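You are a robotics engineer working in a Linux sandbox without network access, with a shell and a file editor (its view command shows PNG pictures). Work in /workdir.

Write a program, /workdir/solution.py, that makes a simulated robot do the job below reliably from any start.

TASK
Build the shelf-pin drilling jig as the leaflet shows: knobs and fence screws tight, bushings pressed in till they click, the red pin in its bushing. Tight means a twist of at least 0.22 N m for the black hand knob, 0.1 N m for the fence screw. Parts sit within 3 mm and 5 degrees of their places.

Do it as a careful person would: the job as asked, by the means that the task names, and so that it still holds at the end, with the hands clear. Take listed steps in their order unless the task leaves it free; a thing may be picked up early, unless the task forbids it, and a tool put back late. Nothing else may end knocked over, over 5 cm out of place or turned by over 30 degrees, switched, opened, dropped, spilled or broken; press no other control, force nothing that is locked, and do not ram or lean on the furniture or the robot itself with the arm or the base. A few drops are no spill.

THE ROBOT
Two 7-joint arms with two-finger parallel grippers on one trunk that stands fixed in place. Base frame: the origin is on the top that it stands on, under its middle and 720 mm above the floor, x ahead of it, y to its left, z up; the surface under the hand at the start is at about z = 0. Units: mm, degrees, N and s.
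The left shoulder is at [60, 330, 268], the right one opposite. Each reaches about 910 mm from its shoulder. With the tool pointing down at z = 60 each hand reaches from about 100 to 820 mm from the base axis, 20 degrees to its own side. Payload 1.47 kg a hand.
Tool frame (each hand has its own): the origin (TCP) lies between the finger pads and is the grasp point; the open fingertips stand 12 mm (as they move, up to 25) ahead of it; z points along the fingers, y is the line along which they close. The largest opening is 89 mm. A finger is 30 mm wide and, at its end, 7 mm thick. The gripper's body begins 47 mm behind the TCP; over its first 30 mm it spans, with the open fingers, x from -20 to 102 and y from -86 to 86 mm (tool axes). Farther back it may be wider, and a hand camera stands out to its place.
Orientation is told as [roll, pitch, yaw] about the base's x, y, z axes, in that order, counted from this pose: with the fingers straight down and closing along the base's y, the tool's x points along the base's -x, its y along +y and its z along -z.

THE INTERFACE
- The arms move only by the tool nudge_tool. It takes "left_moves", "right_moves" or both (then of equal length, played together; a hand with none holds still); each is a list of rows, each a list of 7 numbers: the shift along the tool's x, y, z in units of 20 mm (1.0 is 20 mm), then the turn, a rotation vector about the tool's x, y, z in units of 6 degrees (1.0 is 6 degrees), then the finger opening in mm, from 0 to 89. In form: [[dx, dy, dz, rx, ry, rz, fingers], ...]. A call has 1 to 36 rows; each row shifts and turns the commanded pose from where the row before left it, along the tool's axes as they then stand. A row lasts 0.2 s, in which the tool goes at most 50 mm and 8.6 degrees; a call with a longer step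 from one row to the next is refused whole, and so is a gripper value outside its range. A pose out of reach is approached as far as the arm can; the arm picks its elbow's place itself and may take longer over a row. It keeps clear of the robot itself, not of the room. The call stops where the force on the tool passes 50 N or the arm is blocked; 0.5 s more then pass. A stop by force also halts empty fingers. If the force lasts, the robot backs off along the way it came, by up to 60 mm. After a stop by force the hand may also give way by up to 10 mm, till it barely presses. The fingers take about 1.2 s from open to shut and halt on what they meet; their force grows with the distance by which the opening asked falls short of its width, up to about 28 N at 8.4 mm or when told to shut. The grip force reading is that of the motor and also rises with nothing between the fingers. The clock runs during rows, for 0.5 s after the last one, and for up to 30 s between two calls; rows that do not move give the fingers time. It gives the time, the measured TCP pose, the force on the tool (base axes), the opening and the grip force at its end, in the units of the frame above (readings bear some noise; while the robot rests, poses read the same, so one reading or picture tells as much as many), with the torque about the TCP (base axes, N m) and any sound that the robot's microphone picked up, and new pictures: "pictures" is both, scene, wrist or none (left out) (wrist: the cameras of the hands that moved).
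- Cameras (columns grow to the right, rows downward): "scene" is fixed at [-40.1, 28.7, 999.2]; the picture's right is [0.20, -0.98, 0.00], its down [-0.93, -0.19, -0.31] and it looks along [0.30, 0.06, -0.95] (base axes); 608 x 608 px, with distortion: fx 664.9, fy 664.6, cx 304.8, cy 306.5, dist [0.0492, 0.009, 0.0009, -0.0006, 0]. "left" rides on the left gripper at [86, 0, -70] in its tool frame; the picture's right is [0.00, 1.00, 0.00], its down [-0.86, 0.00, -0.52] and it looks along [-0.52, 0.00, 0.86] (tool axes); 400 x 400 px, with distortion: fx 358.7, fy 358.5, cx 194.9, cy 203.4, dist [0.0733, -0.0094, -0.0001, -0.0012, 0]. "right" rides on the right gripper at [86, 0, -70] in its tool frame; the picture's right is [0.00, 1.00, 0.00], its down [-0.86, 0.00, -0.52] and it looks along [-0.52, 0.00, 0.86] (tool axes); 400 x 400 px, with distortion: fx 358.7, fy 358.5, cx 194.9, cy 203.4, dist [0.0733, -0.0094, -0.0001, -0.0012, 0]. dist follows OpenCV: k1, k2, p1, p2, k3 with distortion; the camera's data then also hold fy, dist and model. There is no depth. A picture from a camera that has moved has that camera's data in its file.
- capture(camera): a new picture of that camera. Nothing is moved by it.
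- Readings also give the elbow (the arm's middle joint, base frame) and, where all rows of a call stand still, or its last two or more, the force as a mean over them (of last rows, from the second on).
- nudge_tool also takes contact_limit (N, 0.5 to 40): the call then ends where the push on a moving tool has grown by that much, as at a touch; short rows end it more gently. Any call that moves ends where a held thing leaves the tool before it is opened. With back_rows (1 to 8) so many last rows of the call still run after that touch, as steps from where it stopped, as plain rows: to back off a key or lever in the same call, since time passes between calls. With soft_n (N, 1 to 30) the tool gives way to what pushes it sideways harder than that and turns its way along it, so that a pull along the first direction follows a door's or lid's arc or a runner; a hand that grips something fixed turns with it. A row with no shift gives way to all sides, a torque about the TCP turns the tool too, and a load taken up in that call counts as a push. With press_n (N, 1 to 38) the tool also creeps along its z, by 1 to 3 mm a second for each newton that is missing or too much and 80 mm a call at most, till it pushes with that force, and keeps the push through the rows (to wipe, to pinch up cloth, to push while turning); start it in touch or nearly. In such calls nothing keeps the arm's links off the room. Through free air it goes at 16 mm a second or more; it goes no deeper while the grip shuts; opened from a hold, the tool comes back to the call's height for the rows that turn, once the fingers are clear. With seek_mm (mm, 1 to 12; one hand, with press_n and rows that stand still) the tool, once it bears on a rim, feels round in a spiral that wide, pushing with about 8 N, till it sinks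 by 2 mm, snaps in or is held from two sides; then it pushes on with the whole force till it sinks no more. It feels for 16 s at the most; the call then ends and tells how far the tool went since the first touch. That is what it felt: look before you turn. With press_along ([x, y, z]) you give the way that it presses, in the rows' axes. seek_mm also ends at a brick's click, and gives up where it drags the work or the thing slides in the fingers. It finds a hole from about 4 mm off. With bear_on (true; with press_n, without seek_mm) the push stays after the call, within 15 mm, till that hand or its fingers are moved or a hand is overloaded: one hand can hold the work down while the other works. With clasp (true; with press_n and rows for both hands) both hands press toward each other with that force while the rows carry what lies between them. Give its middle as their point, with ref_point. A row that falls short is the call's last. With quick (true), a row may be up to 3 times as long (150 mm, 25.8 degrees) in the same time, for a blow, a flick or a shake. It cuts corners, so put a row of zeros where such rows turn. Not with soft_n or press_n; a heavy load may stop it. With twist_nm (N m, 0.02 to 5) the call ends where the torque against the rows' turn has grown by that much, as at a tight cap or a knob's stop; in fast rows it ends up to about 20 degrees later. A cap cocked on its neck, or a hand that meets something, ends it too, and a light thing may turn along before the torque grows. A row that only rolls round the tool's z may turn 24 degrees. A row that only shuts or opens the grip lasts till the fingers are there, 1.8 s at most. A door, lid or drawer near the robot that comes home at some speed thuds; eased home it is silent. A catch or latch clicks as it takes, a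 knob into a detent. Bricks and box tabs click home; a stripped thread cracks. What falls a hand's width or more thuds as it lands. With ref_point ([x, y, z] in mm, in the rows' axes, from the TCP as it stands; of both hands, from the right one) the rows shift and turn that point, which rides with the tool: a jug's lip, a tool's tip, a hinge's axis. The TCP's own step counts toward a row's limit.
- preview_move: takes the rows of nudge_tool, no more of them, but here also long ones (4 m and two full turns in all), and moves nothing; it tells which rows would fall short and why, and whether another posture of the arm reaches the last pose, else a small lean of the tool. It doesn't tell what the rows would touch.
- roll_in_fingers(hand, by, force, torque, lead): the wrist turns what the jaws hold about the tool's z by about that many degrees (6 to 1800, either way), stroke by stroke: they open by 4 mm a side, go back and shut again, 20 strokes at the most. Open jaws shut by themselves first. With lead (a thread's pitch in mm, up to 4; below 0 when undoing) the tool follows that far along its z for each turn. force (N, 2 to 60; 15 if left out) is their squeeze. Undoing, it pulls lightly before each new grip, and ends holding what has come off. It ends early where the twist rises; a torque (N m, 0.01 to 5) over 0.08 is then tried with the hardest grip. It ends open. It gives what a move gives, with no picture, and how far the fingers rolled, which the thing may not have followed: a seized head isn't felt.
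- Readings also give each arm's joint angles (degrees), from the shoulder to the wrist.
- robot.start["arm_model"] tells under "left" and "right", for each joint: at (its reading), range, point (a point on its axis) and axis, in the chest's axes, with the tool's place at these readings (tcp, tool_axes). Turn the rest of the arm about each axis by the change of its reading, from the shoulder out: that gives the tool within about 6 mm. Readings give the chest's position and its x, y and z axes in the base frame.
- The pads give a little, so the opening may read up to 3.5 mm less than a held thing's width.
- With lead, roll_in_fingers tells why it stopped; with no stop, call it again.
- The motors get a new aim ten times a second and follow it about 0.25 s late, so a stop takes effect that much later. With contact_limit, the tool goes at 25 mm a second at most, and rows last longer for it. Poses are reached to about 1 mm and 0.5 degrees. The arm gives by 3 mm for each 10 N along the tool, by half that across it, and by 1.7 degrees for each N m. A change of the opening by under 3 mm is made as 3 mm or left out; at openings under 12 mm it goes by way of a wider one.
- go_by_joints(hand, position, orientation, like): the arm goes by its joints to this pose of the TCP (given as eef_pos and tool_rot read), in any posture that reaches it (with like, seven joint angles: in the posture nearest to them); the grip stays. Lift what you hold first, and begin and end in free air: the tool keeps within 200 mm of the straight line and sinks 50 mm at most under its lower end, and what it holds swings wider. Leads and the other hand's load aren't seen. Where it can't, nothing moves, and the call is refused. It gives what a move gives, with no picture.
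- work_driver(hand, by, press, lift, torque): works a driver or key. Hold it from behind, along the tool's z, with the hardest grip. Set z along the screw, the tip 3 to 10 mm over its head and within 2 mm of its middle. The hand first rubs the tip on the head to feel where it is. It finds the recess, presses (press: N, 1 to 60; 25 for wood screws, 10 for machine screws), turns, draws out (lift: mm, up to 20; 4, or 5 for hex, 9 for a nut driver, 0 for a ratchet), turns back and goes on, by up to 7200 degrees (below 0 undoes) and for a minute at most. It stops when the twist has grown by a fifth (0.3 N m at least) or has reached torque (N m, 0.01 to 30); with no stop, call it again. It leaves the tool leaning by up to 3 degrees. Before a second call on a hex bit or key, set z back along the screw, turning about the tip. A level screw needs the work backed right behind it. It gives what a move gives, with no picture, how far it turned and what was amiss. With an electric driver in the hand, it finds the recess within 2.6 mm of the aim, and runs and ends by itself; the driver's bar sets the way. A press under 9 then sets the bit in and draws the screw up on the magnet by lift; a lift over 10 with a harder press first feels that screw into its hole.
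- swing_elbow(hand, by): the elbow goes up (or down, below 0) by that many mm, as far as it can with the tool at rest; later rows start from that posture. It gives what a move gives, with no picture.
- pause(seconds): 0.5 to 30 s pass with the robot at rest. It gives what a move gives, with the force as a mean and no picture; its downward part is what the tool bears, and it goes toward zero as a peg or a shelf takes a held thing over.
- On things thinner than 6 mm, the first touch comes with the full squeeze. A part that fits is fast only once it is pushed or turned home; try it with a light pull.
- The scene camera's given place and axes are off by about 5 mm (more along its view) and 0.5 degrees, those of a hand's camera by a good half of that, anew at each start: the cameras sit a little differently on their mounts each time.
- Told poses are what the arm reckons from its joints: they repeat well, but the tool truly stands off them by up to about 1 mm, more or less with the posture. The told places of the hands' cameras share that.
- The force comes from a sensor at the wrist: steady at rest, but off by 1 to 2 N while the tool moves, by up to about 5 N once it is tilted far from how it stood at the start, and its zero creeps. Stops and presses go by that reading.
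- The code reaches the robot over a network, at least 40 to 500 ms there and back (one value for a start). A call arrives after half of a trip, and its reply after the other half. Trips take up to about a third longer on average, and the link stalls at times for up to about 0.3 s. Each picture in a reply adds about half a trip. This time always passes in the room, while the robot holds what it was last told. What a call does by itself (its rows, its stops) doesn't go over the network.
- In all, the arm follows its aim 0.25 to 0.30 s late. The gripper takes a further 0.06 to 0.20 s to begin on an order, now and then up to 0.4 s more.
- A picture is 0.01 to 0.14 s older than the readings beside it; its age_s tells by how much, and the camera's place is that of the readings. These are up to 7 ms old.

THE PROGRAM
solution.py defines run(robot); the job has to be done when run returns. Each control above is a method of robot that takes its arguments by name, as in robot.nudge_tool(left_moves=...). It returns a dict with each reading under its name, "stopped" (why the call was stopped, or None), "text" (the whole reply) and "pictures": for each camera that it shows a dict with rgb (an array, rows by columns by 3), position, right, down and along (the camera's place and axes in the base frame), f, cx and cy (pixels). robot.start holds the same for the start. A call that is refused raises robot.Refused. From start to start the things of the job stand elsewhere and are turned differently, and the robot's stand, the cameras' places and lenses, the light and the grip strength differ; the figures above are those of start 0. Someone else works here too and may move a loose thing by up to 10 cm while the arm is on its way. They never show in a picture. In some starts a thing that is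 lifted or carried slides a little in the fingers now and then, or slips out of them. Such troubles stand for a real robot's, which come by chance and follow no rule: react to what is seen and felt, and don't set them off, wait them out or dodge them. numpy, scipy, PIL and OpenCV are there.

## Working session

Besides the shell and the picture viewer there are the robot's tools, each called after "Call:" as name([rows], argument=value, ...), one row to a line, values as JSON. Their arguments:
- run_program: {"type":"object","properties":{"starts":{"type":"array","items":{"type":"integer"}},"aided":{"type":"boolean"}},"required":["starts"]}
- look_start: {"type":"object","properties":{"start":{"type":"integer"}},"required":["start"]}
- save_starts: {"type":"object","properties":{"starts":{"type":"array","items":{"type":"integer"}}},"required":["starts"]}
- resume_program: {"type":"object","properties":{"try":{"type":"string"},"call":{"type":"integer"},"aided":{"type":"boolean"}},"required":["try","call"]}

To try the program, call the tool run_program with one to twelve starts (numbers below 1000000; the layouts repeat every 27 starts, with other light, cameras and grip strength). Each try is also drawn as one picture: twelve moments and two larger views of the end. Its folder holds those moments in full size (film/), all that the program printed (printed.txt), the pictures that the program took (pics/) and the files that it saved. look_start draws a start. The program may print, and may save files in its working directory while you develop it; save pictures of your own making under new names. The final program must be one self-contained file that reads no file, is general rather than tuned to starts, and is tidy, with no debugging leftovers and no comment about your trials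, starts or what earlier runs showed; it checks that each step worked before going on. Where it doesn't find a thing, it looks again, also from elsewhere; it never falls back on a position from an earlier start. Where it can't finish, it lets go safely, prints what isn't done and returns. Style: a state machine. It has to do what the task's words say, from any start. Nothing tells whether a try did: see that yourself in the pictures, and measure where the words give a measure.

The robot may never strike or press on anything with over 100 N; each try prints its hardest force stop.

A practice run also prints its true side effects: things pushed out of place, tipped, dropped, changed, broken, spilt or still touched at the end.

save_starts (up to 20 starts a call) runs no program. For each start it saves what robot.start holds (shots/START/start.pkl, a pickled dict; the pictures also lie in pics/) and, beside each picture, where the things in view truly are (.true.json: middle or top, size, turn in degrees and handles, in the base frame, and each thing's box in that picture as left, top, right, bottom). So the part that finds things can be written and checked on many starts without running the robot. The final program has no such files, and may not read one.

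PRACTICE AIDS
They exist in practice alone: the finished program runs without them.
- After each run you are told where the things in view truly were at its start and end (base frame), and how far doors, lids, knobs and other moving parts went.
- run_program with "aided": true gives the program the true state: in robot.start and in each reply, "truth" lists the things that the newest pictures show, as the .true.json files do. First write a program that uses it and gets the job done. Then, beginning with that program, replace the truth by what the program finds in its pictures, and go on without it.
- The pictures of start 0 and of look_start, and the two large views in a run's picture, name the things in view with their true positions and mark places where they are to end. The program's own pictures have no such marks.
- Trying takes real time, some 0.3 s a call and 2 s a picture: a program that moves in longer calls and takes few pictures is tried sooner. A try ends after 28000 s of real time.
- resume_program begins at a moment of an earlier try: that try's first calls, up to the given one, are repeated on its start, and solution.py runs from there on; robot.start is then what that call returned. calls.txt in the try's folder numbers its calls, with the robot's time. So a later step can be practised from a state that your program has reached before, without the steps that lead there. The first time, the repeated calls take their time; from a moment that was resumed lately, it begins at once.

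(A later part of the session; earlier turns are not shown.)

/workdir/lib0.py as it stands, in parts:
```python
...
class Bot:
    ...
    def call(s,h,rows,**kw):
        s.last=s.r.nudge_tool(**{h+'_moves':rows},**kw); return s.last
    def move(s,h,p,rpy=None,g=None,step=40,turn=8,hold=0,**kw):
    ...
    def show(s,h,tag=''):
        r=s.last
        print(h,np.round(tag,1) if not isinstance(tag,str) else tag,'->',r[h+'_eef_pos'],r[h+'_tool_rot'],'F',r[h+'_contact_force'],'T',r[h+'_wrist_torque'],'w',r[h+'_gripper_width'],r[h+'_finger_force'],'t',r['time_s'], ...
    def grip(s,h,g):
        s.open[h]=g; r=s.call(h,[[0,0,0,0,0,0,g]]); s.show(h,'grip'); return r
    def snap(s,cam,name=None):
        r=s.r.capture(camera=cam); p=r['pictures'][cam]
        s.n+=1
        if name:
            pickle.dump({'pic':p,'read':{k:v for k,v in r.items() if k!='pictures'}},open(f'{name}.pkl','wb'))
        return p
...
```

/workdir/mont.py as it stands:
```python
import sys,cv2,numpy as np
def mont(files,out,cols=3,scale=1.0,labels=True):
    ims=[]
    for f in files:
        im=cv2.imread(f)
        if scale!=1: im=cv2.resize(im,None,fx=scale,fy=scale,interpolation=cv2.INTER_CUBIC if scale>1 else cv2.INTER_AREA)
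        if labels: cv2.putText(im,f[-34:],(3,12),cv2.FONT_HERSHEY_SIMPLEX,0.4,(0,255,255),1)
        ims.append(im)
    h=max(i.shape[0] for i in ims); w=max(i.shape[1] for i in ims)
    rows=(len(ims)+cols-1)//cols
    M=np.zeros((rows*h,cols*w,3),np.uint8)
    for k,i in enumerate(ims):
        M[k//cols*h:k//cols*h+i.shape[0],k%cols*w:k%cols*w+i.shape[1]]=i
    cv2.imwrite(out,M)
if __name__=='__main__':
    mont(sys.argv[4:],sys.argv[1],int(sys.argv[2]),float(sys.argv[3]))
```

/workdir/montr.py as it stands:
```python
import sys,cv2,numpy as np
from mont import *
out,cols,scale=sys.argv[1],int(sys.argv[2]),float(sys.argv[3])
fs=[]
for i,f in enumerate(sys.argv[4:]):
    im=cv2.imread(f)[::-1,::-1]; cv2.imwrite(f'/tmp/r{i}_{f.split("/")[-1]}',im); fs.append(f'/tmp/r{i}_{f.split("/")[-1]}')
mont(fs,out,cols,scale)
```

View /workdir/m1.png

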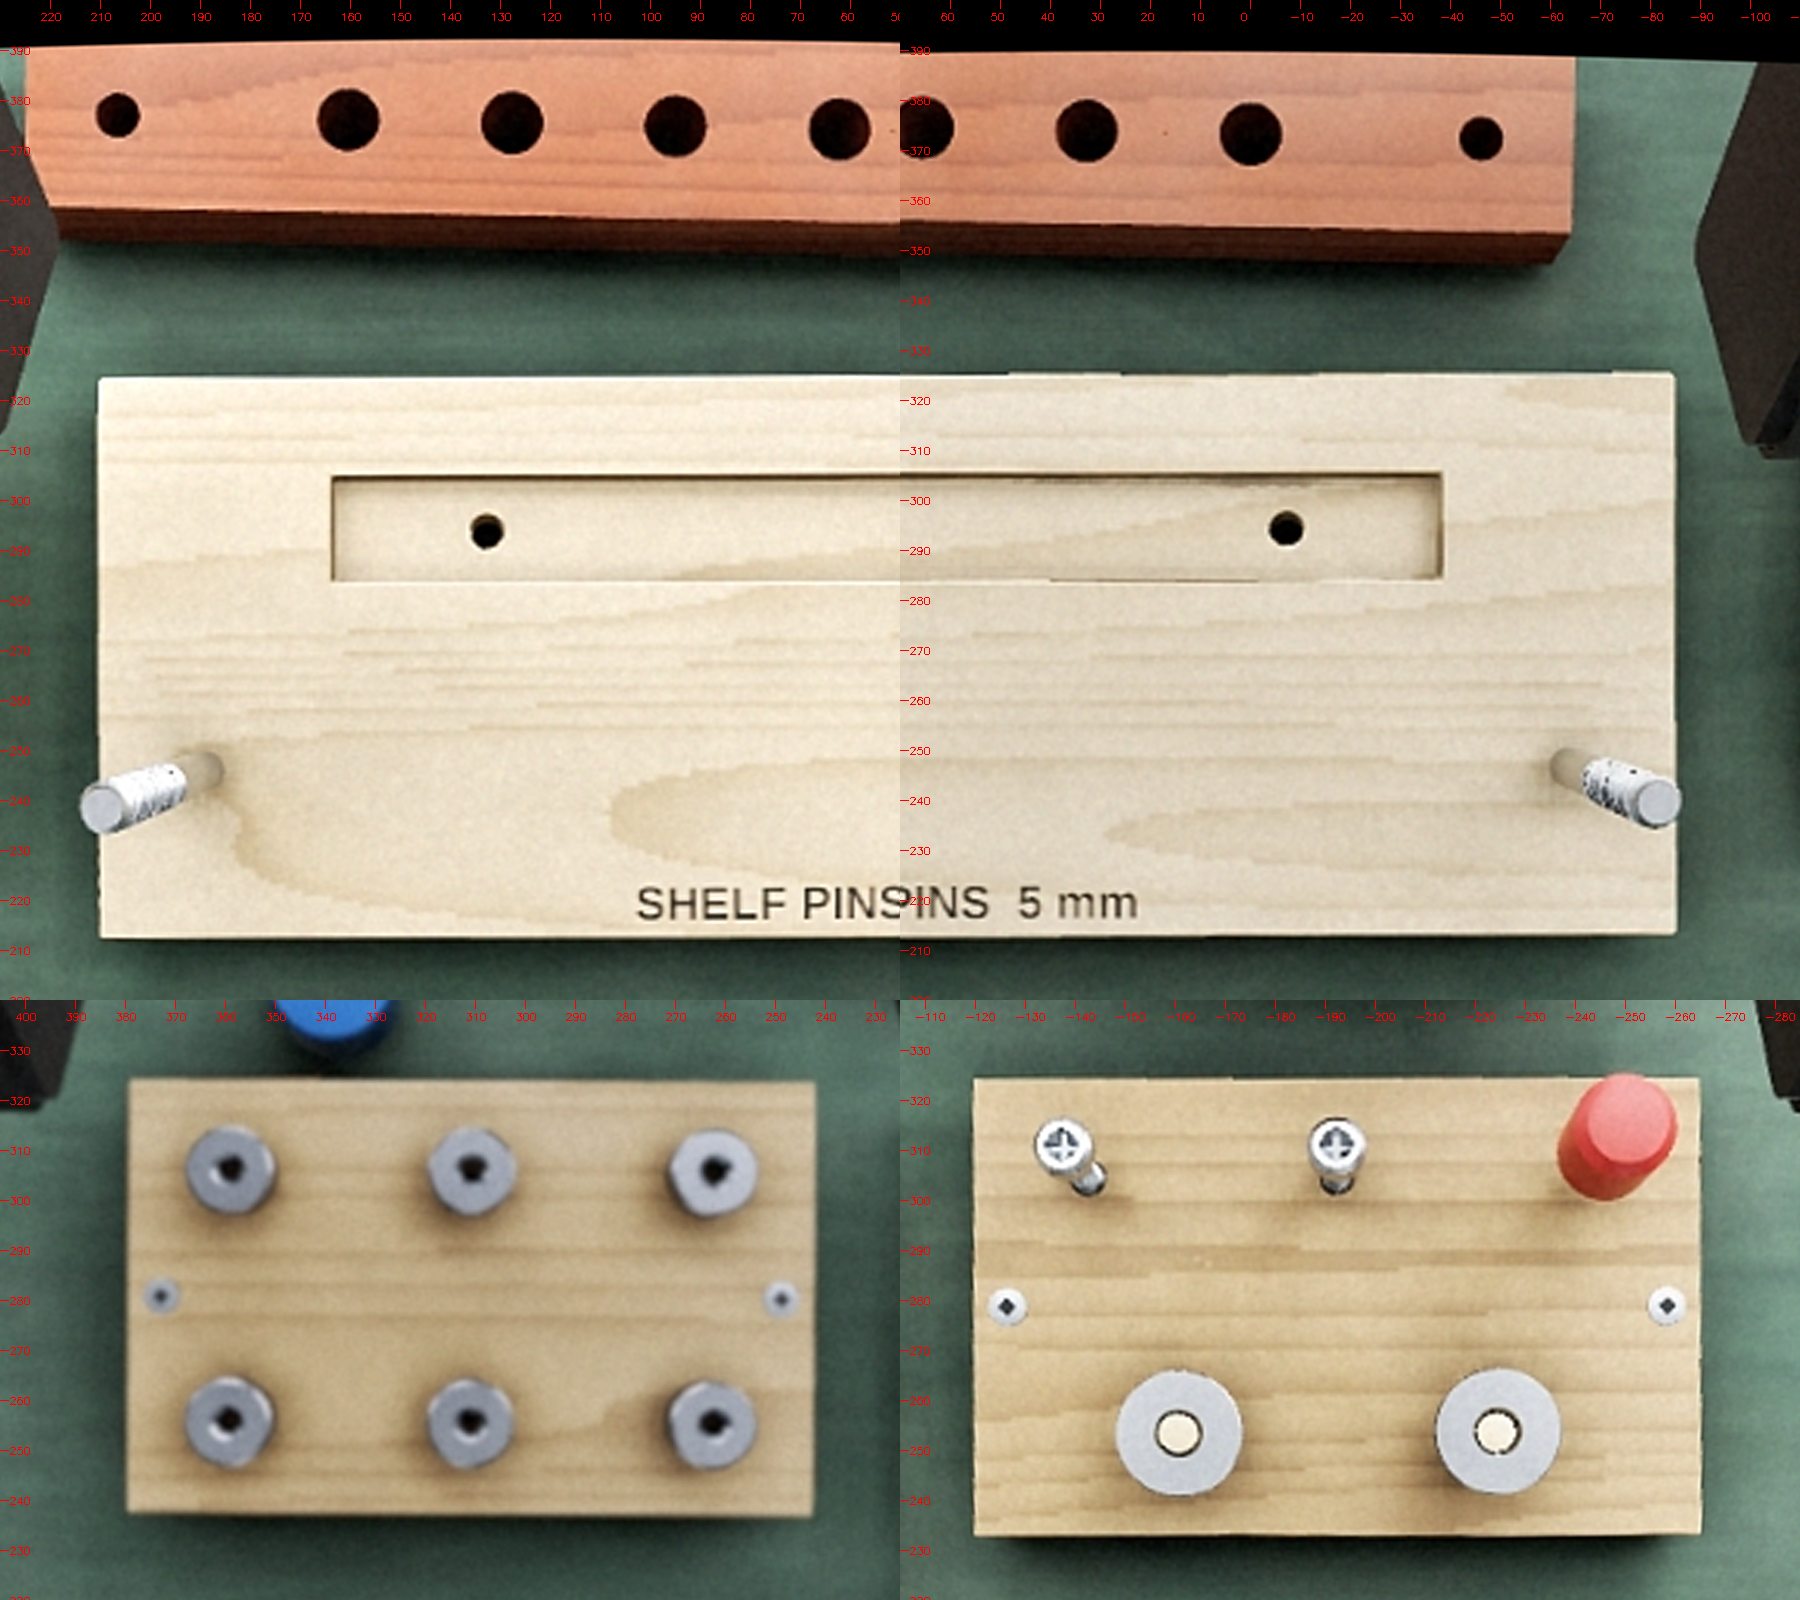

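```bash
cd /workdir; cat > solution.py <<'E'
exec(open('/workdir/lib0.py').read())
def run(robot):
    b=Bot(robot); h='right'
    b.move('left',[330,450,300],[0,0,0])
    b.move(h,[200,60,250],[0,0,0])
    b.move(h,[160,-20,120],[0,0,-90])
    b.last=robot.pause(seconds=1); b.show(h,'pause')
    b.last=robot.pause(seconds=1); b.show(h,'pause')
    for d in (0.2,0.2,0.2,0.2,0.5,-0.2,-0.2,-0.2,-0.5,-0.5,1,-1):
        b.call(h,[[d/20,0,0,0,0,0,89]]); b.show(h,f'x {d}')
    for d in (0.1,0.1,0.2,-0.1,-0.1,-0.2):
        b.call(h,[[0,0,0,0,0,d/6,89]]); b.show(h,f'rz {d}')
    b.move(h,[150,0,45],[0,0,-90])
    for g in (89,60,45,36,28,24,18,12,0):
        b.grip(h,g)
        r=b.call(h,[[0,0,0.5,0,0,0,g]]*4,contact_limit=4); b.show(h,f'touch {g}')
        if g==89: print(r['text'])
        b.last=robot.pause(seconds=0.5); b.show(h,'pause')
        b.call(h,[[0,0,-0.5,0,0,0,g]]); b.show(h,'up')
        if g in(89,28,0): b.snap(h)
    # push the base
    b.move(h,[195,-50,33],[0,0,-90],g=0)
    r=b.call(h,[[0,0.1,0,0,0,0,0]]*10,contact_limit=10); b.show(h,'push'); print(r['text'])
    b.move(h,[150,-50,100],[0,0,-90],g=0)
E
```

```text
(no output)
```

Call:
run_program(starts=[0], aided=true)

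```text
start 0: the program ran to its end; ended at 69 s after 66 calls; force stops 1, the hardest at 50 N; side effects: none; picture: runs/006_start0/film.png
truly, at the start (base frame, mm): jig base middle [270.0, 60.0, 37.0], turned -90.0 degrees; guide bar middle [373.0, 77.0, 9.0], turned -91.0 degrees; jig fence middle [446.0, 43.0, 10.0], turned -82.0 degrees; jig spacer middle [382.0, 282.0, 10.0], turned -81.0 degrees; fender washer middle [254.0, -165.0, 29.0], turned -90.0 degrees; jig spacer middle [350.0, 346.0, 10.0], turned -115.0 degrees; fender washer middle [254.0, -225.0, 29.0], turned -77.0 degrees; index pin middle [306.0, -245.0, 26.0], turned -90.0 degrees; drill bushing middle [254.0, 365.0, 21.0], turned -90.0 degrees; drill bushing middle [254.0, 315.0, 21.0], turned -90.0 degrees; drill bushing middle [254.0, 265.0, 21.0], turned -90.0 degrees; drill bushing middle [306.0, 365.0, 21.0], turned -90.0 degrees; drill bushing middle [306.0, 315.0, 21.0], turned -90.0 degrees; drill bushing middle [306.0, 265.0, 21.0], turned -90.0 degrees; black hand knob middle [444.0, 220.0, 11.0], turned -88.0 degrees; fence screw middle [306.0, -145.0, 21.0], turned -90.0 degrees
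truly, at the end (base frame, mm): jig base middle [278.0, 61.0, 37.0], turned -87.0 degrees; guide bar middle [373.0, 77.0, 9.0], turned -91.0 degrees; jig fence middle [446.0, 43.0, 10.0], turned -82.0 degrees; jig spacer middle [382.0, 282.0, 10.0], turned -81.0 degrees; fender washer middle [254.0, -165.0, 29.0], turned -90.0 degrees; jig spacer middle [350.0, 346.0, 10.0], turned -115.0 degrees; fender washer middle [254.0, -225.0, 29.0], turned -77.0 degrees; index pin middle [306.0, -245.0, 26.0], turned -90.0 degrees; drill bushing middle [254.0, 365.0, 21.0], turned -90.0 degrees; drill bushing middle [254.0, 315.0, 21.0], turned -90.0 degrees; drill bushing middle [254.0, 265.0, 21.0], turned -90.0 degrees; drill bushing middle [306.0, 365.0, 21.0], turned -90.0 degrees; drill bushing middle [306.0, 315.0, 21.0], turned -90.0 degrees; drill bushing middle [306.0, 265.0, 21.0], turned -90.0 degrees; black hand knob middle [444.0, 220.0, 11.0], turned -88.0 degrees; fence screw middle [306.0, -145.0, 21.0], turned -90.0 degrees
.3] [0.0, 0.2, -90.1] F [0.0, 0.0, 0.3] T [0.01, -0.03, -0.01] w 18.1 0.0 t 54.9 None 
right grip -> [150.1, 0.8, 35.5] [0.0, 0.2, -90.1] F [-0.1, -0.1, 0.0] T [0.03, -0.03, 0.0] w 11.9 0.1 t 55.9 None 
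right touch 12 -> [150.3, 1.0, 25.4] [0.0, 0.1, -90.1] F [-0.1, 0.2, 0.7] T [0.01, -0.02, 0.0] w 11.9 0.0 t 57.2 stopped in row 2 (right hand): the force on the tool changed by as much as was asked; the commanded pose now lies on the row's line, as far along as the tool got 
right pause -> [150.2, 0.9, 25.4] [0.0, 0.2, -90.1] F [-0.1, 0.2, 0.2] T [0.0, -0.03, 0.0] w 11.9 0.0 t 58.3 None 
right up -> [149.9, 0.4, 34.7] [0.0, 0.2, -90.0] F [0.0, 0.0, 0.0] T [0.01, 0.0, -0.01] w 11.9 0.0 t 59.1 None 
right grip -> [149.9, 0.4, 34.7] [0.0, 0.2, -90.0] F [-0.1, -0.1, 0.0] T [0.03, -0.02, -0.01] w 0.0 22.3 t 60.3 None 
right touch 0 -> [150.4, 0.6, 24.7] [0.1, 0.2, -90.1] F [0.0, 0.0, 0.2] T [-0.01, -0.02, -0.01] w 0.0 0.0 t 61.6 stopped in row 2 (right hand): the force on the tool passed its limit at 50 N (the readings are from after the stop); the commanded pose is now the measured one 
right pause -> [150.4, 0.6, 24.8] [0.1, 0.2, -90.0] F [0.0, 0.0, 0.1] T [0.0, -0.01, -0.01] w 0.0 0.0 t 62.6 None 
right up -> [150.0, 0.4, 34.6] [0.1, 0.2, -90.0] F [0.0, -0.1, -0.1] T [0.02, -0.01, -0.01] w 0.0 0.1 t 63.4 None 
right [195 -50  33] -> [194.6, -50.4, 32.9] [0.0, -0.2, -90.2] F [0.0, -0.1, -0.1] T [0.02, 0.0, -0.02] w 0.0 0.2 t 64.8 None 
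right push -> [214.7, -49.9, 32.8] [0.0, -0.2, -90.1] F [-1.4, -0.3, 0.4] T [-0.01, -0.01, 0.0] w 0.0 0.0 t 67.4 None 
time_s: 67.4
left_eef_pos: [329.6, 450.2, 299.7]
left_tool_rot: [0.0, 0.0, 0.0]
left_contact_force: [0.3, 0.1, 0.1]
left_wrist_torque: [-0.02, 0.04, 0.0]
left_gripper_width: 88.8
left_finger_force: 0.0
left_joint angles: [-51.7, -39.4, 20.3, 136.9, 12.9, 81.0, 142.2]
left_elbow: [-17.0, 203.0, 526.0]
right_eef_pos: [214.7, -49.9, 32.8]
right_tool_rot: [0.0, -0.2, -90.1]
right_contact_force: [-1.4, -0.3, 0.4]
right_wrist_torque: [-0.01, -0.01, 0.0]
right_gripper_width: 0.0
right_finger_force: 0.0
right_joint angles: [32.4, -3.4, 29.6, 159.5, 3.9, 23.7, -31.5]
right_elbow: [70.0, -293.0, 562.9]
right joints allow a turn about the tool's z of: [210.0, -140.0]
chest position: [-0.1, -0.0, 268.1]
chest axes: [[1.0, 0.0, 0.0], [0.0, 1.0, 0.0], [0.0, 0.0, 1.0]]
stops so far: 1, the hardest at 50 N
right [150 -50 100] -> [149.8, -50.3, 99.9] [0.0, 0.1, -90.2] F [0.0, -0.3, 0.2] T [0.05, 0.0, 0.0] w 0.0 0.2 t 68.7 None
```

```bash
cd /workdir; cat runs/$(ls runs | tail -1)/printed.txt | grep -v '^left_\|^chest' | cut -c1-220
```

```text
left [330 450 300] -> [329.4, 450.1, 299.2] [0.0, 0.0, 0.0] F [0.2, 0.1, 0.0] T [-0.02, 0.03, 0.01] w 88.8 0.0 t 1.1 None 
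right [200  60 250] -> [200.0, 59.5, 250.0] [0.1, -0.1, 0.0] F [0.1, 0.1, 0.5] T [0.01, 0.03, -0.01] w 88.8 0.1 t 2.9 None 
right [160 -20 120] -> [159.6, -20.1, 120.3] [-0.3, 0.1, -90.1] F [0.2, 0.0, 0.0] T [0.0, 0.06, 0.01] w 88.8 0.1 t 5.9 None 
right pause -> [159.6, -20.1, 120.3] [-0.3, 0.1, -89.9] F [0.0, 0.1, 0.2] T [0.0, 0.01, 0.01] w 88.8 0.0 t 7.5 None 
right pause -> [159.6, -20.1, 120.3] [-0.3, 0.1, -89.9] F [0.0, 0.0, 0.3] T [0.0, 0.01, 0.01] w 88.8 0.1 t 9.1 None 
right x 0.2 -> [159.5, -19.2, 120.2] [-0.3, 0.1, -89.9] F [0.1, 0.1, 0.3] T [-0.01, 0.02, 0.0] w 88.8 0.1 t 9.8 None 
right x 0.2 -> [159.6, -19.1, 120.3] [-0.3, 0.1, -89.9] F [0.1, 0.2, 0.2] T [-0.02, 0.02, 0.0] w 88.8 0.0 t 10.6 None 
right x 0.2 -> [159.6, -19.1, 120.3] [-0.3, 0.1, -89.9] F [0.0, 0.1, 0.3] T [-0.01, 0.01, 0.0] w 88.8 0.1 t 11.5 None 
right x 0.2 -> [159.6, -19.1, 120.3] [-0.3, 0.1, -89.9] F [0.1, 0.0, 0.2] T [0.02, 0.02, 0.0] w 88.8 0.0 t 12.3 None 
right x 0.5 -> [159.5, -18.0, 120.0] [-0.3, 0.1, -89.9] F [0.1, 0.1, 0.3] T [-0.01, 0.01, 0.0] w 88.8 0.1 t 13.2 None 
right x -0.2 -> [159.6, -17.9, 120.1] [-0.3, 0.1, -89.9] F [0.3, 0.1, 0.4] T [0.0, 0.04, 0.0] w 88.8 0.0 t 13.9 None 
right x -0.2 -> [159.6, -17.9, 120.1] [-0.3, 0.1, -89.9] F [0.1, 0.0, 0.3] T [0.01, 0.02, 0.0] w 88.8 0.0 t 14.7 None 
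right x -0.2 -> [159.6, -19.0, 120.2] [-0.3, 0.1, -89.9] F [0.1, 0.0, 0.2] T [0.01, 0.01, 0.0] w 88.8 0.1 t 15.5 None 
right x -0.5 -> [159.5, -19.0, 120.1] [-0.3, 0.1, -89.9] F [0.0, 0.1, 0.1] T [-0.01, 0.01, 0.0] w 88.8 0.0 t 16.3 None 
right x -0.5 -> [159.9, -19.9, 120.3] [-0.3, 0.1, -89.9] F [0.2, -0.1, 0.0] T [0.02, 0.03, 0.0] w 88.8 0.1 t 17.1 None 
right x 1 -> [159.6, -19.2, 120.0] [-0.3, 0.1, -89.9] F [0.0, -0.2, 0.0] T [0.03, 0.0, -0.01] w 88.8 0.1 t 17.9 None 
right x -1 -> [159.9, -19.9, 121.2] [-0.3, 0.1, -89.9] F [0.1, 0.0, 0.0] T [0.0, 0.01, 0.0] w 88.8 0.0 t 18.7 None 
right rz 0.1 -> [159.7, -20.0, 120.9] [-0.3, 0.1, -89.9] F [0.1, 0.0, 0.1] T [0.0, 0.02, 0.0] w 88.8 0.1 t 19.5 None 
right rz 0.1 -> [159.8, -20.0, 120.9] [-0.3, 0.1, -89.9] F [0.2, 0.1, 0.0] T [0.01, 0.02, -0.01] w 88.8 0.0 t 20.3 None 
right rz 0.2 -> [159.8, -20.0, 120.9] [-0.3, 0.1, -90.5] F [-0.1, 0.1, 0.0] T [-0.02, -0.02, 0.0] w 88.8 0.0 t 21.1 None 
right rz -0.1 -> [159.8, -20.0, 120.9] [-0.3, 0.1, -90.4] F [-0.1, 0.2, 0.0] T [-0.03, -0.02, 0.0] w 88.8 0.1 t 21.9 None 
right rz -0.1 -> [159.8, -20.0, 120.9] [-0.3, 0.1, -90.4] F [0.0, 0.1, 0.0] T [-0.01, -0.01, 0.0] w 88.8 0.1 t 22.7 None 
right rz -0.2 -> [159.7, -20.0, 120.7] [-0.2, -0.4, -89.9] F [0.0, 0.1, 0.0] T [0.0, -0.01, 0.0] w 88.8 0.0 t 23.5 None 
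right [150   0  45] -> [150.1, 1.0, 45.7] [0.0, 0.0, -90.0] F [0.0, -0.1, 0.4] T [0.02, 0.0, -0.01] w 88.8 0.1 t 24.5 None 
right grip -> [149.9, 0.6, 45.5] [0.0, 0.2, -90.0] F [0.1, 0.1, 0.1] T [-0.01, 0.01, 0.0] w 88.8 0.0 t 25.3 None 
right touch 89 -> [150.4, 1.3, 12.5] [0.0, 0.1, -90.0] F [0.1, 0.3, 0.7] T [0.02, 0.05, -0.01] w 88.8 0.2 t 27.6 stopped in row 4 (right hand): the force on the tool changed by as much as was asked; the commanded pose no
time_s: 27.6
right_eef_pos: [150.4, 1.3, 12.5]
right_tool_rot: [0.0, 0.1, -90.0]
right_contact_force: [0.1, 0.3, 0.7]
right_wrist_torque: [0.02, 0.05, -0.01]
right_gripper_width: 88.8
right_finger_force: 0.2
right_joint angles: [40.8, 6.1, 32.0, 155.1, -9.3, 19.9, -8.6]
right_elbow: [98.9, -260.1, 554.9]
right joints allow a turn about the tool's z of: [190.0, -210.0]
stopped in row 4 (right hand): the force on the tool changed by as much as was asked; the commanded pose now lies on the row's line, as far along as the tool got
right pause -> [150.3, 1.0, 12.5] [0.0, 0.1, -90.0] F [0.1, 0.3, 0.7] T [0.03, 0.03, -0.01] w 88.8 0.2 t 28.6 None 
right up -> [150.0, 0.1, 22.1] [0.0, 0.1, -90.0] F [-0.2, -0.1, -0.2] T [0.03, -0.03, -0.01] w 88.8 0.0 t 29.4 None 
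right grip -> [150.1, 0.2, 22.1] [0.0, 0.1, -90.0] F [-0.1, 0.0, -0.1] T [0.02, -0.03, -0.01] w 59.9 0.0 t 30.7 None 
right touch 60 -> [149.9, 0.7, 21.4] [0.0, 0.1, -89.9] F [-0.1, -0.1, 1.2] T [-0.02, 0.0, 0.02] w 59.9 0.1 t 31.7 stopped in row 1 (right hand): the force on the tool changed by as much as was asked; the commanded pose n
right pause -> [150.0, 0.6, 21.4] [0.0, 0.1, -90.0] F [0.1, 0.5, 1.2] T [0.0, 0.0, 0.0] w 59.9 0.3 t 32.8 None 
right up -> [150.0, 0.4, 31.4] [0.0, 0.1, -90.0] F [0.4, 0.3, -0.1] T [-0.03, 0.07, -0.01] w 59.9 0.0 t 33.6 None 
right grip -> [150.0, 0.8, 31.7] [0.0, 0.2, -90.0] F [-0.1, 0.0, 0.0] T [0.02, -0.02, 0.0] w 44.8 0.0 t 34.8 None 
right touch 45 -> [150.0, 0.9, 23.7] [0.0, 0.1, -90.0] F [0.0, -0.2, 1.2] T [-0.01, 0.01, 0.01] w 44.8 0.0 t 36.1 stopped in row 2 (right hand): the force on the tool changed by as much as was asked; the commanded pose n
right pause -> [149.9, 0.9, 23.7] [0.0, 0.2, -90.0] F [0.1, 0.4, 0.8] T [0.0, 0.0, -0.01] w 44.8 0.0 t 37.1 None 
right up -> [149.8, 0.7, 33.4] [0.0, 0.2, -90.0] F [0.1, 0.1, 0.0] T [-0.01, 0.01, -0.02] w 44.8 0.1 t 37.9 None 
right grip -> [149.8, 0.8, 33.5] [0.0, 0.2, -90.0] F [-0.1, 0.0, 0.1] T [0.0, -0.03, 0.0] w 35.9 0.1 t 38.9 None 
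right touch 36 -> [150.0, 1.0, 24.8] [0.0, 0.1, -90.0] F [0.1, 0.2, 0.7] T [0.02, 0.0, -0.01] w 35.9 0.0 t 40.2 stopped in row 2 (right hand): the force on the tool changed by as much as was asked; the commanded pose now
right pause -> [149.9, 0.9, 24.8] [0.0, 0.2, -90.0] F [0.1, 0.2, 0.8] T [0.02, -0.02, -0.01] w 35.9 0.1 t 41.3 None 
right up -> [149.7, 0.6, 34.5] [0.0, 0.2, -89.9] F [-0.3, 0.2, 0.0] T [0.0, -0.04, 0.0] w 35.9 0.1 t 42.1 None 
right grip -> [149.7, 0.7, 34.6] [0.0, 0.2, -89.9] F [-0.3, -0.1, 0.2] T [0.02, -0.04, -0.02] w 28.1 0.1 t 43.3 None 
right touch 28 -> [150.5, 0.8, 25.3] [0.0, 0.1, -90.0] F [0.3, 0.1, 0.9] T [0.02, 0.02, -0.01] w 28.1 0.0 t 44.6 stopped in row 2 (right hand): the force on the tool changed by as much as was asked; the commanded pose no
right pause -> [150.3, 0.8, 25.3] [0.0, 0.2, -89.9] F [0.6, 0.0, 0.8] T [0.01, 0.04, 0.0] w 28.1 0.1 t 45.7 None 
right up -> [149.8, -0.2, 35.3] [0.0, 0.2, -89.9] F [-0.1, 0.0, -0.1] T [0.01, -0.02, 0.0] w 28.1 0.0 t 46.5 None 
right grip -> [149.9, -0.1, 35.3] [0.0, 0.2, -89.9] F [-0.1, 0.0, 0.1] T [0.01, -0.03, -0.01] w 24.0 0.1 t 47.4 None 
right touch 24 -> [150.3, 0.3, 25.5] [0.0, 0.1, -89.9] F [0.0, -0.3, 0.9] T [0.01, 0.01, 0.0] w 24.0 0.1 t 48.8 stopped in row 2 (right hand): the force on the tool changed by as much as was asked; the commanded pose now
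right pause -> [150.3, 0.3, 25.5] [0.0, 0.1, -89.9] F [0.3, -0.1, 0.4] T [0.01, 0.03, 0.0] w 24.0 0.1 t 49.9 None 
right up -> [150.0, 0.3, 35.2] [0.1, 0.2, -89.9] F [0.1, -0.1, 0.0] T [0.01, 0.0, -0.01] w 24.0 0.1 t 50.6 None 
right grip -> [150.0, 0.3, 35.1] [0.0, 0.2, -90.1] F [0.1, -0.1, -0.1] T [0.02, 0.0, -0.01] w 18.1 0.1 t 51.6 None 
right touch 18 -> [150.2, 1.0, 25.4] [0.0, 0.1, -90.1] F [0.1, 0.1, 1.4] T [-0.01, -0.01, 0.0] w 18.1 0.1 t 53.0 stopped in row 2 (right hand): the force on the tool changed by as much as was asked; the commanded pose no
right pause -> [150.0, 0.8, 25.4] [0.0, 0.2, -90.1] F [0.3, 0.3, 0.6] T [0.01, 0.01, -0.01] w 18.1 0.1 t 54.1 None 
right up -> [150.1, 0.5, 35.3] [0.0, 0.2, -90.1] F [0.0, 0.0, 0.3] T [0.01, -0.03, -0.01] w 18.1 0.0 t 54.9 None 
right grip -> [150.1, 0.8, 35.5] [0.0, 0.2, -90.1] F [-0.1, -0.1, 0.0] T [0.03, -0.03, 0.0] w 11.9 0.1 t 55.9 None 
right touch 12 -> [150.3, 1.0, 25.4] [0.0, 0.1, -90.1] F [-0.1, 0.2, 0.7] T [0.01, -0.02, 0.0] w 11.9 0.0 t 57.2 stopped in row 2 (right hand): the force on the tool changed by as much as was asked; the commanded pose no
right pause -> [150.2, 0.9, 25.4] [0.0, 0.2, -90.1] F [-0.1, 0.2, 0.2] T [0.0, -0.03, 0.0] w 11.9 0.0 t 58.3 None 
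right up -> [149.9, 0.4, 34.7] [0.0, 0.2, -90.0] F [0.0, 0.0, 0.0] T [0.01, 0.0, -0.01] w 11.9 0.0 t 59.1 None 
right grip -> [149.9, 0.4, 34.7] [0.0, 0.2, -90.0] F [-0.1, -0.1, 0.0] T [0.03, -0.02, -0.01] w 0.0 22.3 t 60.3 None 
right touch 0 -> [150.4, 0.6, 24.7] [0.1, 0.2, -90.1] F [0.0, 0.0, 0.2] T [-0.01, -0.02, -0.01] w 0.0 0.0 t 61.6 stopped in row 2 (right hand): the force on the tool passed its limit at 50 N (the readings are from after 
right pause -> [150.4, 0.6, 24.8] [0.1, 0.2, -90.0] F [0.0, 0.0, 0.1] T [0.0, -0.01, -0.01] w 0.0 0.0 t 62.6 None 
right up -> [150.0, 0.4, 34.6] [0.1, 0.2, -90.0] F [0.0, -0.1, -0.1] T [0.02, -0.01, -0.01] w 0.0 0.1 t 63.4 None 
right [195 -50  33] -> [194.6, -50.4, 32.9] [0.0, -0.2, -90.2] F [0.0, -0.1, -0.1] T [0.02, 0.0, -0.02] w 0.0 0.2 t 64.8 None 
right push -> [214.7, -49.9, 32.8] [0.0, -0.2, -90.1] F [-1.4, -0.3, 0.4] T [-0.01, -0.01, 0.0] w 0.0 0.0 t 67.4 None 
time_s: 67.4
right_eef_pos: [214.7, -49.9, 32.8]
right_tool_rot: [0.0, -0.2, -90.1]
right_contact_force: [-1.4, -0.3, 0.4]
right_wrist_torque: [-0.01, -0.01, 0.0]
right_gripper_width: 0.0
right_finger_force: 0.0
right_joint angles: [32.4, -3.4, 29.6, 159.5, 3.9, 23.7, -31.5]
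right_elbow: [70.0, -293.0, 562.9]
right joints allow a turn about the tool's z of: [210.0, -140.0]
stops so far: 1, the hardest at 50 N
right [150 -50 100] -> [149.8, -50.3, 99.9] [0.0, 0.1, -90.2] F [0.0, -0.3, 0.2] T [0.05, 0.0, 0.0] w 0.0 0.2 t 68.7 None 
```

```bash
cd /workdir; cat > lib1.py <<'E'
import numpy as np, cv2, pickle, time
from scipy.spatial.transform import Rotation as Rot
DOWN=np.diag([-1.,1.,-1.])
TIP=25.2
def rot_of(rpy): return Rot.from_euler('xyz',rpy,degrees=True).as_matrix()@DOWN
def rpy_of(R): return Rot.from_matrix(R@DOWN.T).as_euler('xyz',degrees=True)
def tool(yaw,pitch=0,roll=0): return rot_of([roll,pitch,yaw])
class Arm:
    def __init__(s,robot,side,shared):
        s.robot,s.side,s.sh=robot,side,shared
        s.g=s.read('gripper_width'); s.g=min(89,s.g); s.sync()
    def read(s,k): return s.sh['last'][s.side+'_'+k]
    @property
    def pos(s): return np.array(s.read('eef_pos'),float)
    @property
    def rot(s): return rot_of(s.read('tool_rot'))
    @property
    def force(s): return np.array(s.read('contact_force'),float)
    def sync(s): s.p,s.R=s.pos,s.rot
    def yaw(s):
        y=rpy_of(s.R)[2]
        az=np.degrees(np.arctan2(s.p[1]-(330 if s.side=='left' else -330),s.p[0]-60))
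        j7=s.read('joint angles')[6]*(1 if s.side=='left' else -1)
        guess=az-180+j7
        return y+360*np.round((guess-y)/360)
    def show(s,tag=''):
        r=s.sh['last']; h=s.side
        extra={k:v for k,v in r.items() if not k.startswith(('left','right','chest')) and k not in('text','pictures','stopped','time_s','truth','stops so far')}
        print(f"{r['time_s']:6.1f} {h[0]} {tag}:",r[h+'_eef_pos'],r[h+'_tool_rot'],'F',r[h+'_contact_force'],'T',r[h+'_wrist_torque'],'w',r[h+'_gripper_width'],r[h+'_finger_force'],'j7',r[h+'_joint angles'][6],(r['stopped'] or '')[:150],extra or '')
    def play(s,poses,tag='',**kw):
        """poses: list of (p,R,g)"""
        while poses:
            part,poses=poses[:36],poses[36:]
            rows=[];p,R=s.p,s.R
            for q,Q,g in part:
                rows.append([float(v) for v in (*(R.T@(q-p)/20),*(Rot.from_matrix(R.T@Q).as_rotvec(degrees=True)/6),g)]); p,R=q,Q
            r=s.sh['last']=s.robot.nudge_tool(**{s.side+'_moves':rows},**kw)
            s.p,s.R,s.g=p,R,g
            if r['stopped'] or 'press_n' in kw or 'soft_n' in kw: s.sync(); break
        s.show(tag)
        return r
    def line(s,p,yaw=None,pitch=0,roll=0,g=None,step=40,turn=8,start=None):
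        p0,R0,y0=start or (s.p,s.R,s.yaw())
        p=np.array(p,float); g=s.g if g is None else g
        a0=rpy_of(R0); a0[2]=y0; a1=np.array([roll,pitch,y0 if yaw is None else yaw],float)
        n=int(max(1,np.ceil(np.linalg.norm(p-p0)/step),np.ceil(np.abs(a1-a0).sum()/turn)))
        return [(p0+(p-p0)*k/n,rot_of(a0+(a1-a0)*k/n),g) for k in range(1,n+1)]
    def go(s,p,yaw=None,pitch=0,roll=0,g=None,step=40,turn=8,hold=0,tag='go',**kw):
        L=s.line(p,yaw,pitch,roll,g,step,turn); return s.play(L+L[-1:]*hold,tag,**kw)
    def settle(s,p,yaw,tol=0.3,tries=4,pitch=0,roll=0):
        p=np.array(p,float)
        for _ in range(tries):
            e=p-s.pos; er=Rot.from_matrix(tool(yaw,pitch,roll)@s.rot.T)
            if np.linalg.norm(e[:2])<tol and np.degrees(er.magnitude())<0.35: return
            s.play([(s.p+e*0.7,Rot.from_rotvec(er.as_rotvec()*0.7).as_matrix()@s.R,s.g)],'settle')
    def grip(s,g): return s.play([(s.p,s.R,g)],'grip')
    def still(s,n,tag='still',**kw): return s.play([(s.p,s.R,s.g)]*n,tag,**kw)
    def snap(s):
        r=s.robot.capture(camera=s.side); return r['pictures'][s.side]
    def other(s,name,**kw):
        r=s.sh['last']=getattr(s.robot,name)(hand=s.side,**kw); s.sync(); s.show(name); return r
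def arms(robot):
    sh={'last':robot.start}; return Arm(robot,'left',sh),Arm(robot,'right',sh)
def truth(r,*names):
    for t in r.get('truth',[]):
        if any(n in t['name'] for n in names): print('   TRUTH',t['name'],t['centre'],t['yaw'],t['tilt'])
E
cat > solution.py <<'E'
exec(open('/workdir/lib1.py').read())
def run(robot):
    L,R=arms(robot)
    R.go([250,-200,330],0)
    L.go([380,330,250],-180)
    for (sx,sy),(tx,ty),off,yaw in (((382,282),(247,-65),(0,0),-180),((350,346),(247,185),(2,1),-180)):
        L.go([sx,sy,90],yaw,g=45); L.snap()
        L.go([sx,sy,TIP+8],yaw,step=20); L.grip(0)
        L.go([sx,sy,140],yaw); L.snap()
        p=np.array([tx+off[0],ty+off[1],74+8+TIP])
        L.go(p+[0,0,30],yaw); L.snap()
        L.go(p+[0,0,3],yaw,step=15); L.settle(p+[0,0,3],yaw)
        r=L.still(3,'seek',press_n=8,seek_mm=5); print(r['text'][-400:]); L.snap()
        r=L.go([*L.p[:2],16+8+TIP-1],yaw,step=3,contact_limit=5)
        L.grip(45); L.go([*L.p[:2],140],yaw); L.snap()
        truth(robot.capture(camera='scene'),'base','spacer')
    L.go([380,400,250],-180)
E

```

```text
(no output)
```

Call:
run_program(starts=[0], aided=true)

```text
start 0: the program ran to its end; ended at 85 s after 43 calls; force stops 0; side effects: none; picture: runs/007_start0/film.png
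truly, at the start (base frame, mm): jig base middle [270.0, 60.0, 37.0], turned -90.0 degrees; guide bar middle [373.0, 77.0, 9.0], turned -91.0 degrees; jig fence middle [446.0, 43.0, 10.0], turned -82.0 degrees; jig spacer middle [382.0, 282.0, 10.0], turned -81.0 degrees; fender washer middle [254.0, -165.0, 29.0], turned -90.0 degrees; jig spacer middle [350.0, 346.0, 10.0], turned -115.0 degrees; fender washer middle [254.0, -225.0, 29.0], turned -77.0 degrees; index pin middle [306.0, -245.0, 26.0], turned -90.0 degrees; drill bushing middle [254.0, 365.0, 21.0], turned -90.0 degrees; drill bushing middle [254.0, 315.0, 21.0], turned -90.0 degrees; drill bushing middle [254.0, 265.0, 21.0], turned -90.0 degrees; drill bushing middle [306.0, 365.0, 21.0], turned -90.0 degrees; drill bushing middle [306.0, 315.0, 21.0], turned -90.0 degrees; drill bushing middle [306.0, 265.0, 21.0], turned -90.0 degrees; black hand knob middle [444.0, 220.0, 11.0], turned -88.0 degrees; fence screw middle [306.0, -145.0, 21.0], turned -90.0 degrees
truly, at the end (base frame, mm): jig base middle [268.0, 57.0, 37.0], turned -90.0 degrees; guide bar middle [373.0, 77.0, 9.0], turned -91.0 degrees; jig fence middle [446.0, 43.0, 10.0], turned -82.0 degrees; jig spacer middle [245.0, -68.0, 28.0], turned -76.0 degrees; fender washer middle [254.0, -165.0, 29.0], turned -90.0 degrees; jig spacer middle [247.0, 182.0, 28.0], turned -113.0 degrees; fender washer middle [254.0, -225.0, 29.0], turned -77.0 degrees; index pin middle [306.0, -245.0, 26.0], turned -90.0 degrees; drill bushing middle [254.0, 365.0, 21.0], turned -90.0 degrees; drill bushing middle [254.0, 315.0, 21.0], turned -90.0 degrees; drill bushing middle [254.0, 265.0, 21.0], turned -90.0 degrees; drill bushing middle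 [306.0, 365.0, 21.0], turned -90.0 degrees; drill bushing middle [306.0, 315.0, 21.0], turned -90.0 degrees; drill bushing middle [306.0, 265.0, 21.0], turned -90.0 degrees; black hand knob middle [444.0, 220.0, 11.0], turned -88.0 degrees; fence screw middle [306.0, -145.0, 21.0], turned -90.0 degrees
 l go: [348.5, 347.7, 30.0] [-0.2, -0.3, 179.7] F [0.0, -0.3, -0.3] T [0.04, 0.0, 0.01] w 45.1 0.2 j7 -3.4  
  53.0 l grip: [349.0, 347.8, 30.5] [-0.2, -0.2, 179.7] F [0.4, 0.0, 0.3] T [0.0, 0.02, 0.0] w 27.5 27.5 j7 -3.4  
  54.3 l go: [349.3, 348.4, 136.9] [-0.2, -0.3, 179.7] F [-0.1, 0.0, -0.4] T [0.0, -0.01, 0.0] w 27.5 28.4 j7 -3.9  
  56.1 l go: [247.4, 188.7, 133.7] [-0.3, -0.2, 179.7] F [0.4, -0.1, -0.2] T [0.02, 0.06, 0.0] w 27.5 27.8 j7 22.5  
  57.4 l go: [248.1, 187.8, 107.5] [-0.2, -0.2, 179.7] F [-0.2, 0.0, -0.2] T [0.0, -0.02, 0.01] w 27.5 28.5 j7 22.5  
  58.2 l settle: [248.0, 187.2, 109.5] [-0.2, -0.2, 179.7] F [-0.1, 0.0, -0.1] T [0.0, -0.02, -0.01] w 27.5 28.5 j7 22.6  
  59.0 l settle: [249.4, 186.7, 109.3] [0.3, -0.2, -179.8] F [0.0, 0.0, -0.1] T [0.0, 0.0, 0.0] w 27.5 28.2 j7 22.6  
  59.8 l settle: [248.6, 185.1, 110.2] [0.2, 0.4, -179.8] F [0.2, 0.0, -0.3] T [0.0, 0.04, 0.0] w 27.5 27.9 j7 23.2  
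  60.6 l settle: [249.3, 186.4, 110.1] [-0.2, -0.3, -179.8] F [0.2, 0.1, -0.4] T [-0.01, 0.03, 0.0] w 27.5 27.8 j7 23.0  
  78.0 l seek: [245.5, 182.4, 48.1] [-0.2, -0.5, -180.0] F [0.0, -0.3, 0.9] T [0.02, 0.02, -0.01] w 27.5 27.8 j7 23.6 stopped in row 3 (left hand): it sank and bears again, or is held from two sides; the commanded pose is now the measured one {'the left tool went since the first touch': [-4.4, -3.2, -56.5], 'stopped in row 3 (left hand)': 'it sank and bears again, or is held from two sides; the commanded pose is now the measured one'}
 90.1, -141.9]
right_elbow: [-81.0, -455.1, 497.9]
left joints allow a turn about the tool's z of: [260.0, -80.0]
the left tool went since the first touch: [-4.4, -3.2, -56.5]
chest position: [-0.1, -0.0, 268.1]
chest axes: [[1.0, 0.0, 0.0], [0.0, 1.0, 0.0], [0.0, 0.0, 1.0]]
stopped in row 3 (left hand): it sank and bears again, or is held from two sides; the commanded pose is now the measured one
  78.8 l go: [245.6, 182.3, 48.2] [0.2, 0.1, -180.0] F [0.0, 0.6, 0.7] T [-0.03, 0.01, 0.0] w 27.5 28.6 j7 23.4  
  80.1 l grip: [245.7, 182.3, 48.2] [0.2, 0.0, -180.0] F [0.0, 0.2, 0.2] T [-0.03, 0.0, 0.0] w 44.8 0.0 j7 23.4  
  81.3 l go: [245.4, 182.7, 139.8] [0.3, 0.2, -179.9] F [0.2, -0.3, -0.1] T [0.04, 0.04, -0.01] w 44.8 0.2 j7 23.8  
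   TRUTH jig base [268.0, 57.0, 37.0] -90.0 0
   TRUTH jig spacer [245.0, -68.0, 28.0] -76.0 0
   TRUTH jig spacer [247.0, 182.0, 28.0] -113.0 0
  84.5 l go: [379.8, 400.0, 249.3] [0.2, 0.0, -180.0] F [0.0, -0.2, 0.1] T [0.03, 0.0, 0.0] w 44.8 0.1 j7 -8.7
```

```bash
cd /workdir; cat > last.sh <<'E'
#!/bin/bash
ls -d /workdir/runs/* | tail -1
E
chmod +x last.sh; D=$(./last.sh); head -22 $D/printed.txt | cut -c1-260; python3 montr.py m1.png 5 1 $(ls $D/pics/*_left.png | tail -n +2)
```

```text
   3.0 r go: [250.4, -199.7, 330.1] [0.0, 0.0, 0.1] F [0.2, 0.2, 0.0] T [-0.02, 0.02, 0.0] w 88.8 0.0 j7 -141.9  
   8.2 l go: [379.3, 329.1, 251.3] [-0.3, -0.1, 180.0] F [0.1, -0.1, -0.2] T [0.01, 0.01, 0.0] w 88.8 0.0 j7 -1.2  
   9.8 l go: [381.5, 281.1, 91.1] [-0.3, -0.2, -179.9] F [0.2, -0.1, 0.6] T [0.0, 0.01, 0.0] w 45.1 0.0 j7 6.4  
  11.1 l go: [381.4, 281.1, 34.0] [-0.2, -0.2, -180.0] F [-0.1, -0.1, 0.0] T [0.01, -0.02, 0.0] w 45.1 0.1 j7 8.4  
  12.4 l grip: [381.3, 281.1, 34.2] [-0.2, -0.1, -179.9] F [-0.3, -0.3, 0.3] T [0.05, -0.03, 0.0] w 27.5 28.2 j7 8.4  
  13.6 l go: [381.3, 281.5, 141.1] [-0.2, 0.0, -180.0] F [0.2, -0.2, -0.4] T [0.02, 0.03, 0.0] w 27.5 28.0 j7 5.6  
  17.1 l go: [246.7, -64.6, 138.1] [0.1, 0.0, -179.9] F [0.0, 0.0, -0.4] T [0.0, 0.0, 0.0] w 27.5 28.2 j7 65.5  
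  19.0 l go: [246.6, -65.2, 110.8] [0.1, 0.0, -179.9] F [0.1, 0.1, -0.3] T [-0.01, 0.02, 0.0] w 27.5 27.9 j7 69.0  
  19.8 l settle: [246.7, -65.2, 110.9] [0.1, 0.0, -179.9] F [0.1, 0.2, -0.2] T [-0.02, 0.01, 0.0] w 27.5 28.1 j7 69.0  
  20.6 l settle: [246.7, -65.2, 110.8] [0.1, 0.0, 179.6] F [0.0, 0.0, 0.0] T [0.0, -0.01, 0.0] w 27.5 28.4 j7 68.5  
  21.4 l settle: [246.3, -64.9, 109.4] [-0.4, -0.1, -179.9] F [0.0, -0.2, -0.5] T [0.02, 0.01, 0.0] w 27.5 28.2 j7 69.6  
  22.2 l settle: [247.4, -64.4, 110.3] [0.1, 0.0, -179.9] F [0.3, 0.1, -0.4] T [-0.02, 0.04, 0.01] w 27.5 27.7 j7 68.9  
  42.8 l seek: [244.6, -70.3, 48.6] [0.2, 0.3, 179.7] F [3.7, -1.8, 7.6] T [0.04, -0.01, -0.01] w 27.3 27.4 j7 78.8  {'the left tool went since the first touch': [-3.0, -4.9, -3.5]}
0.02, 0.0, 0.0]
right_gripper_width: 88.8
right_finger_force: 0.1
right_joint angles: [40.6, -49.4, -3.7, 139.2, -2.8, 90.1, -141.9]
right_elbow: [-81.0, -455.1, 497.9]
left joints allow a turn about the tool's z of: [280.0, -110.0]
the left tool went since the first touch: [-3.0, -4.9, -3.5]
chest position: [-0.1, -0.0, 268.1]
chest axes: [[1.0, 0.0, 0.0001], [0.0, 1.0, 0.0], [-0.0001, 0.0, 1.0]]
```

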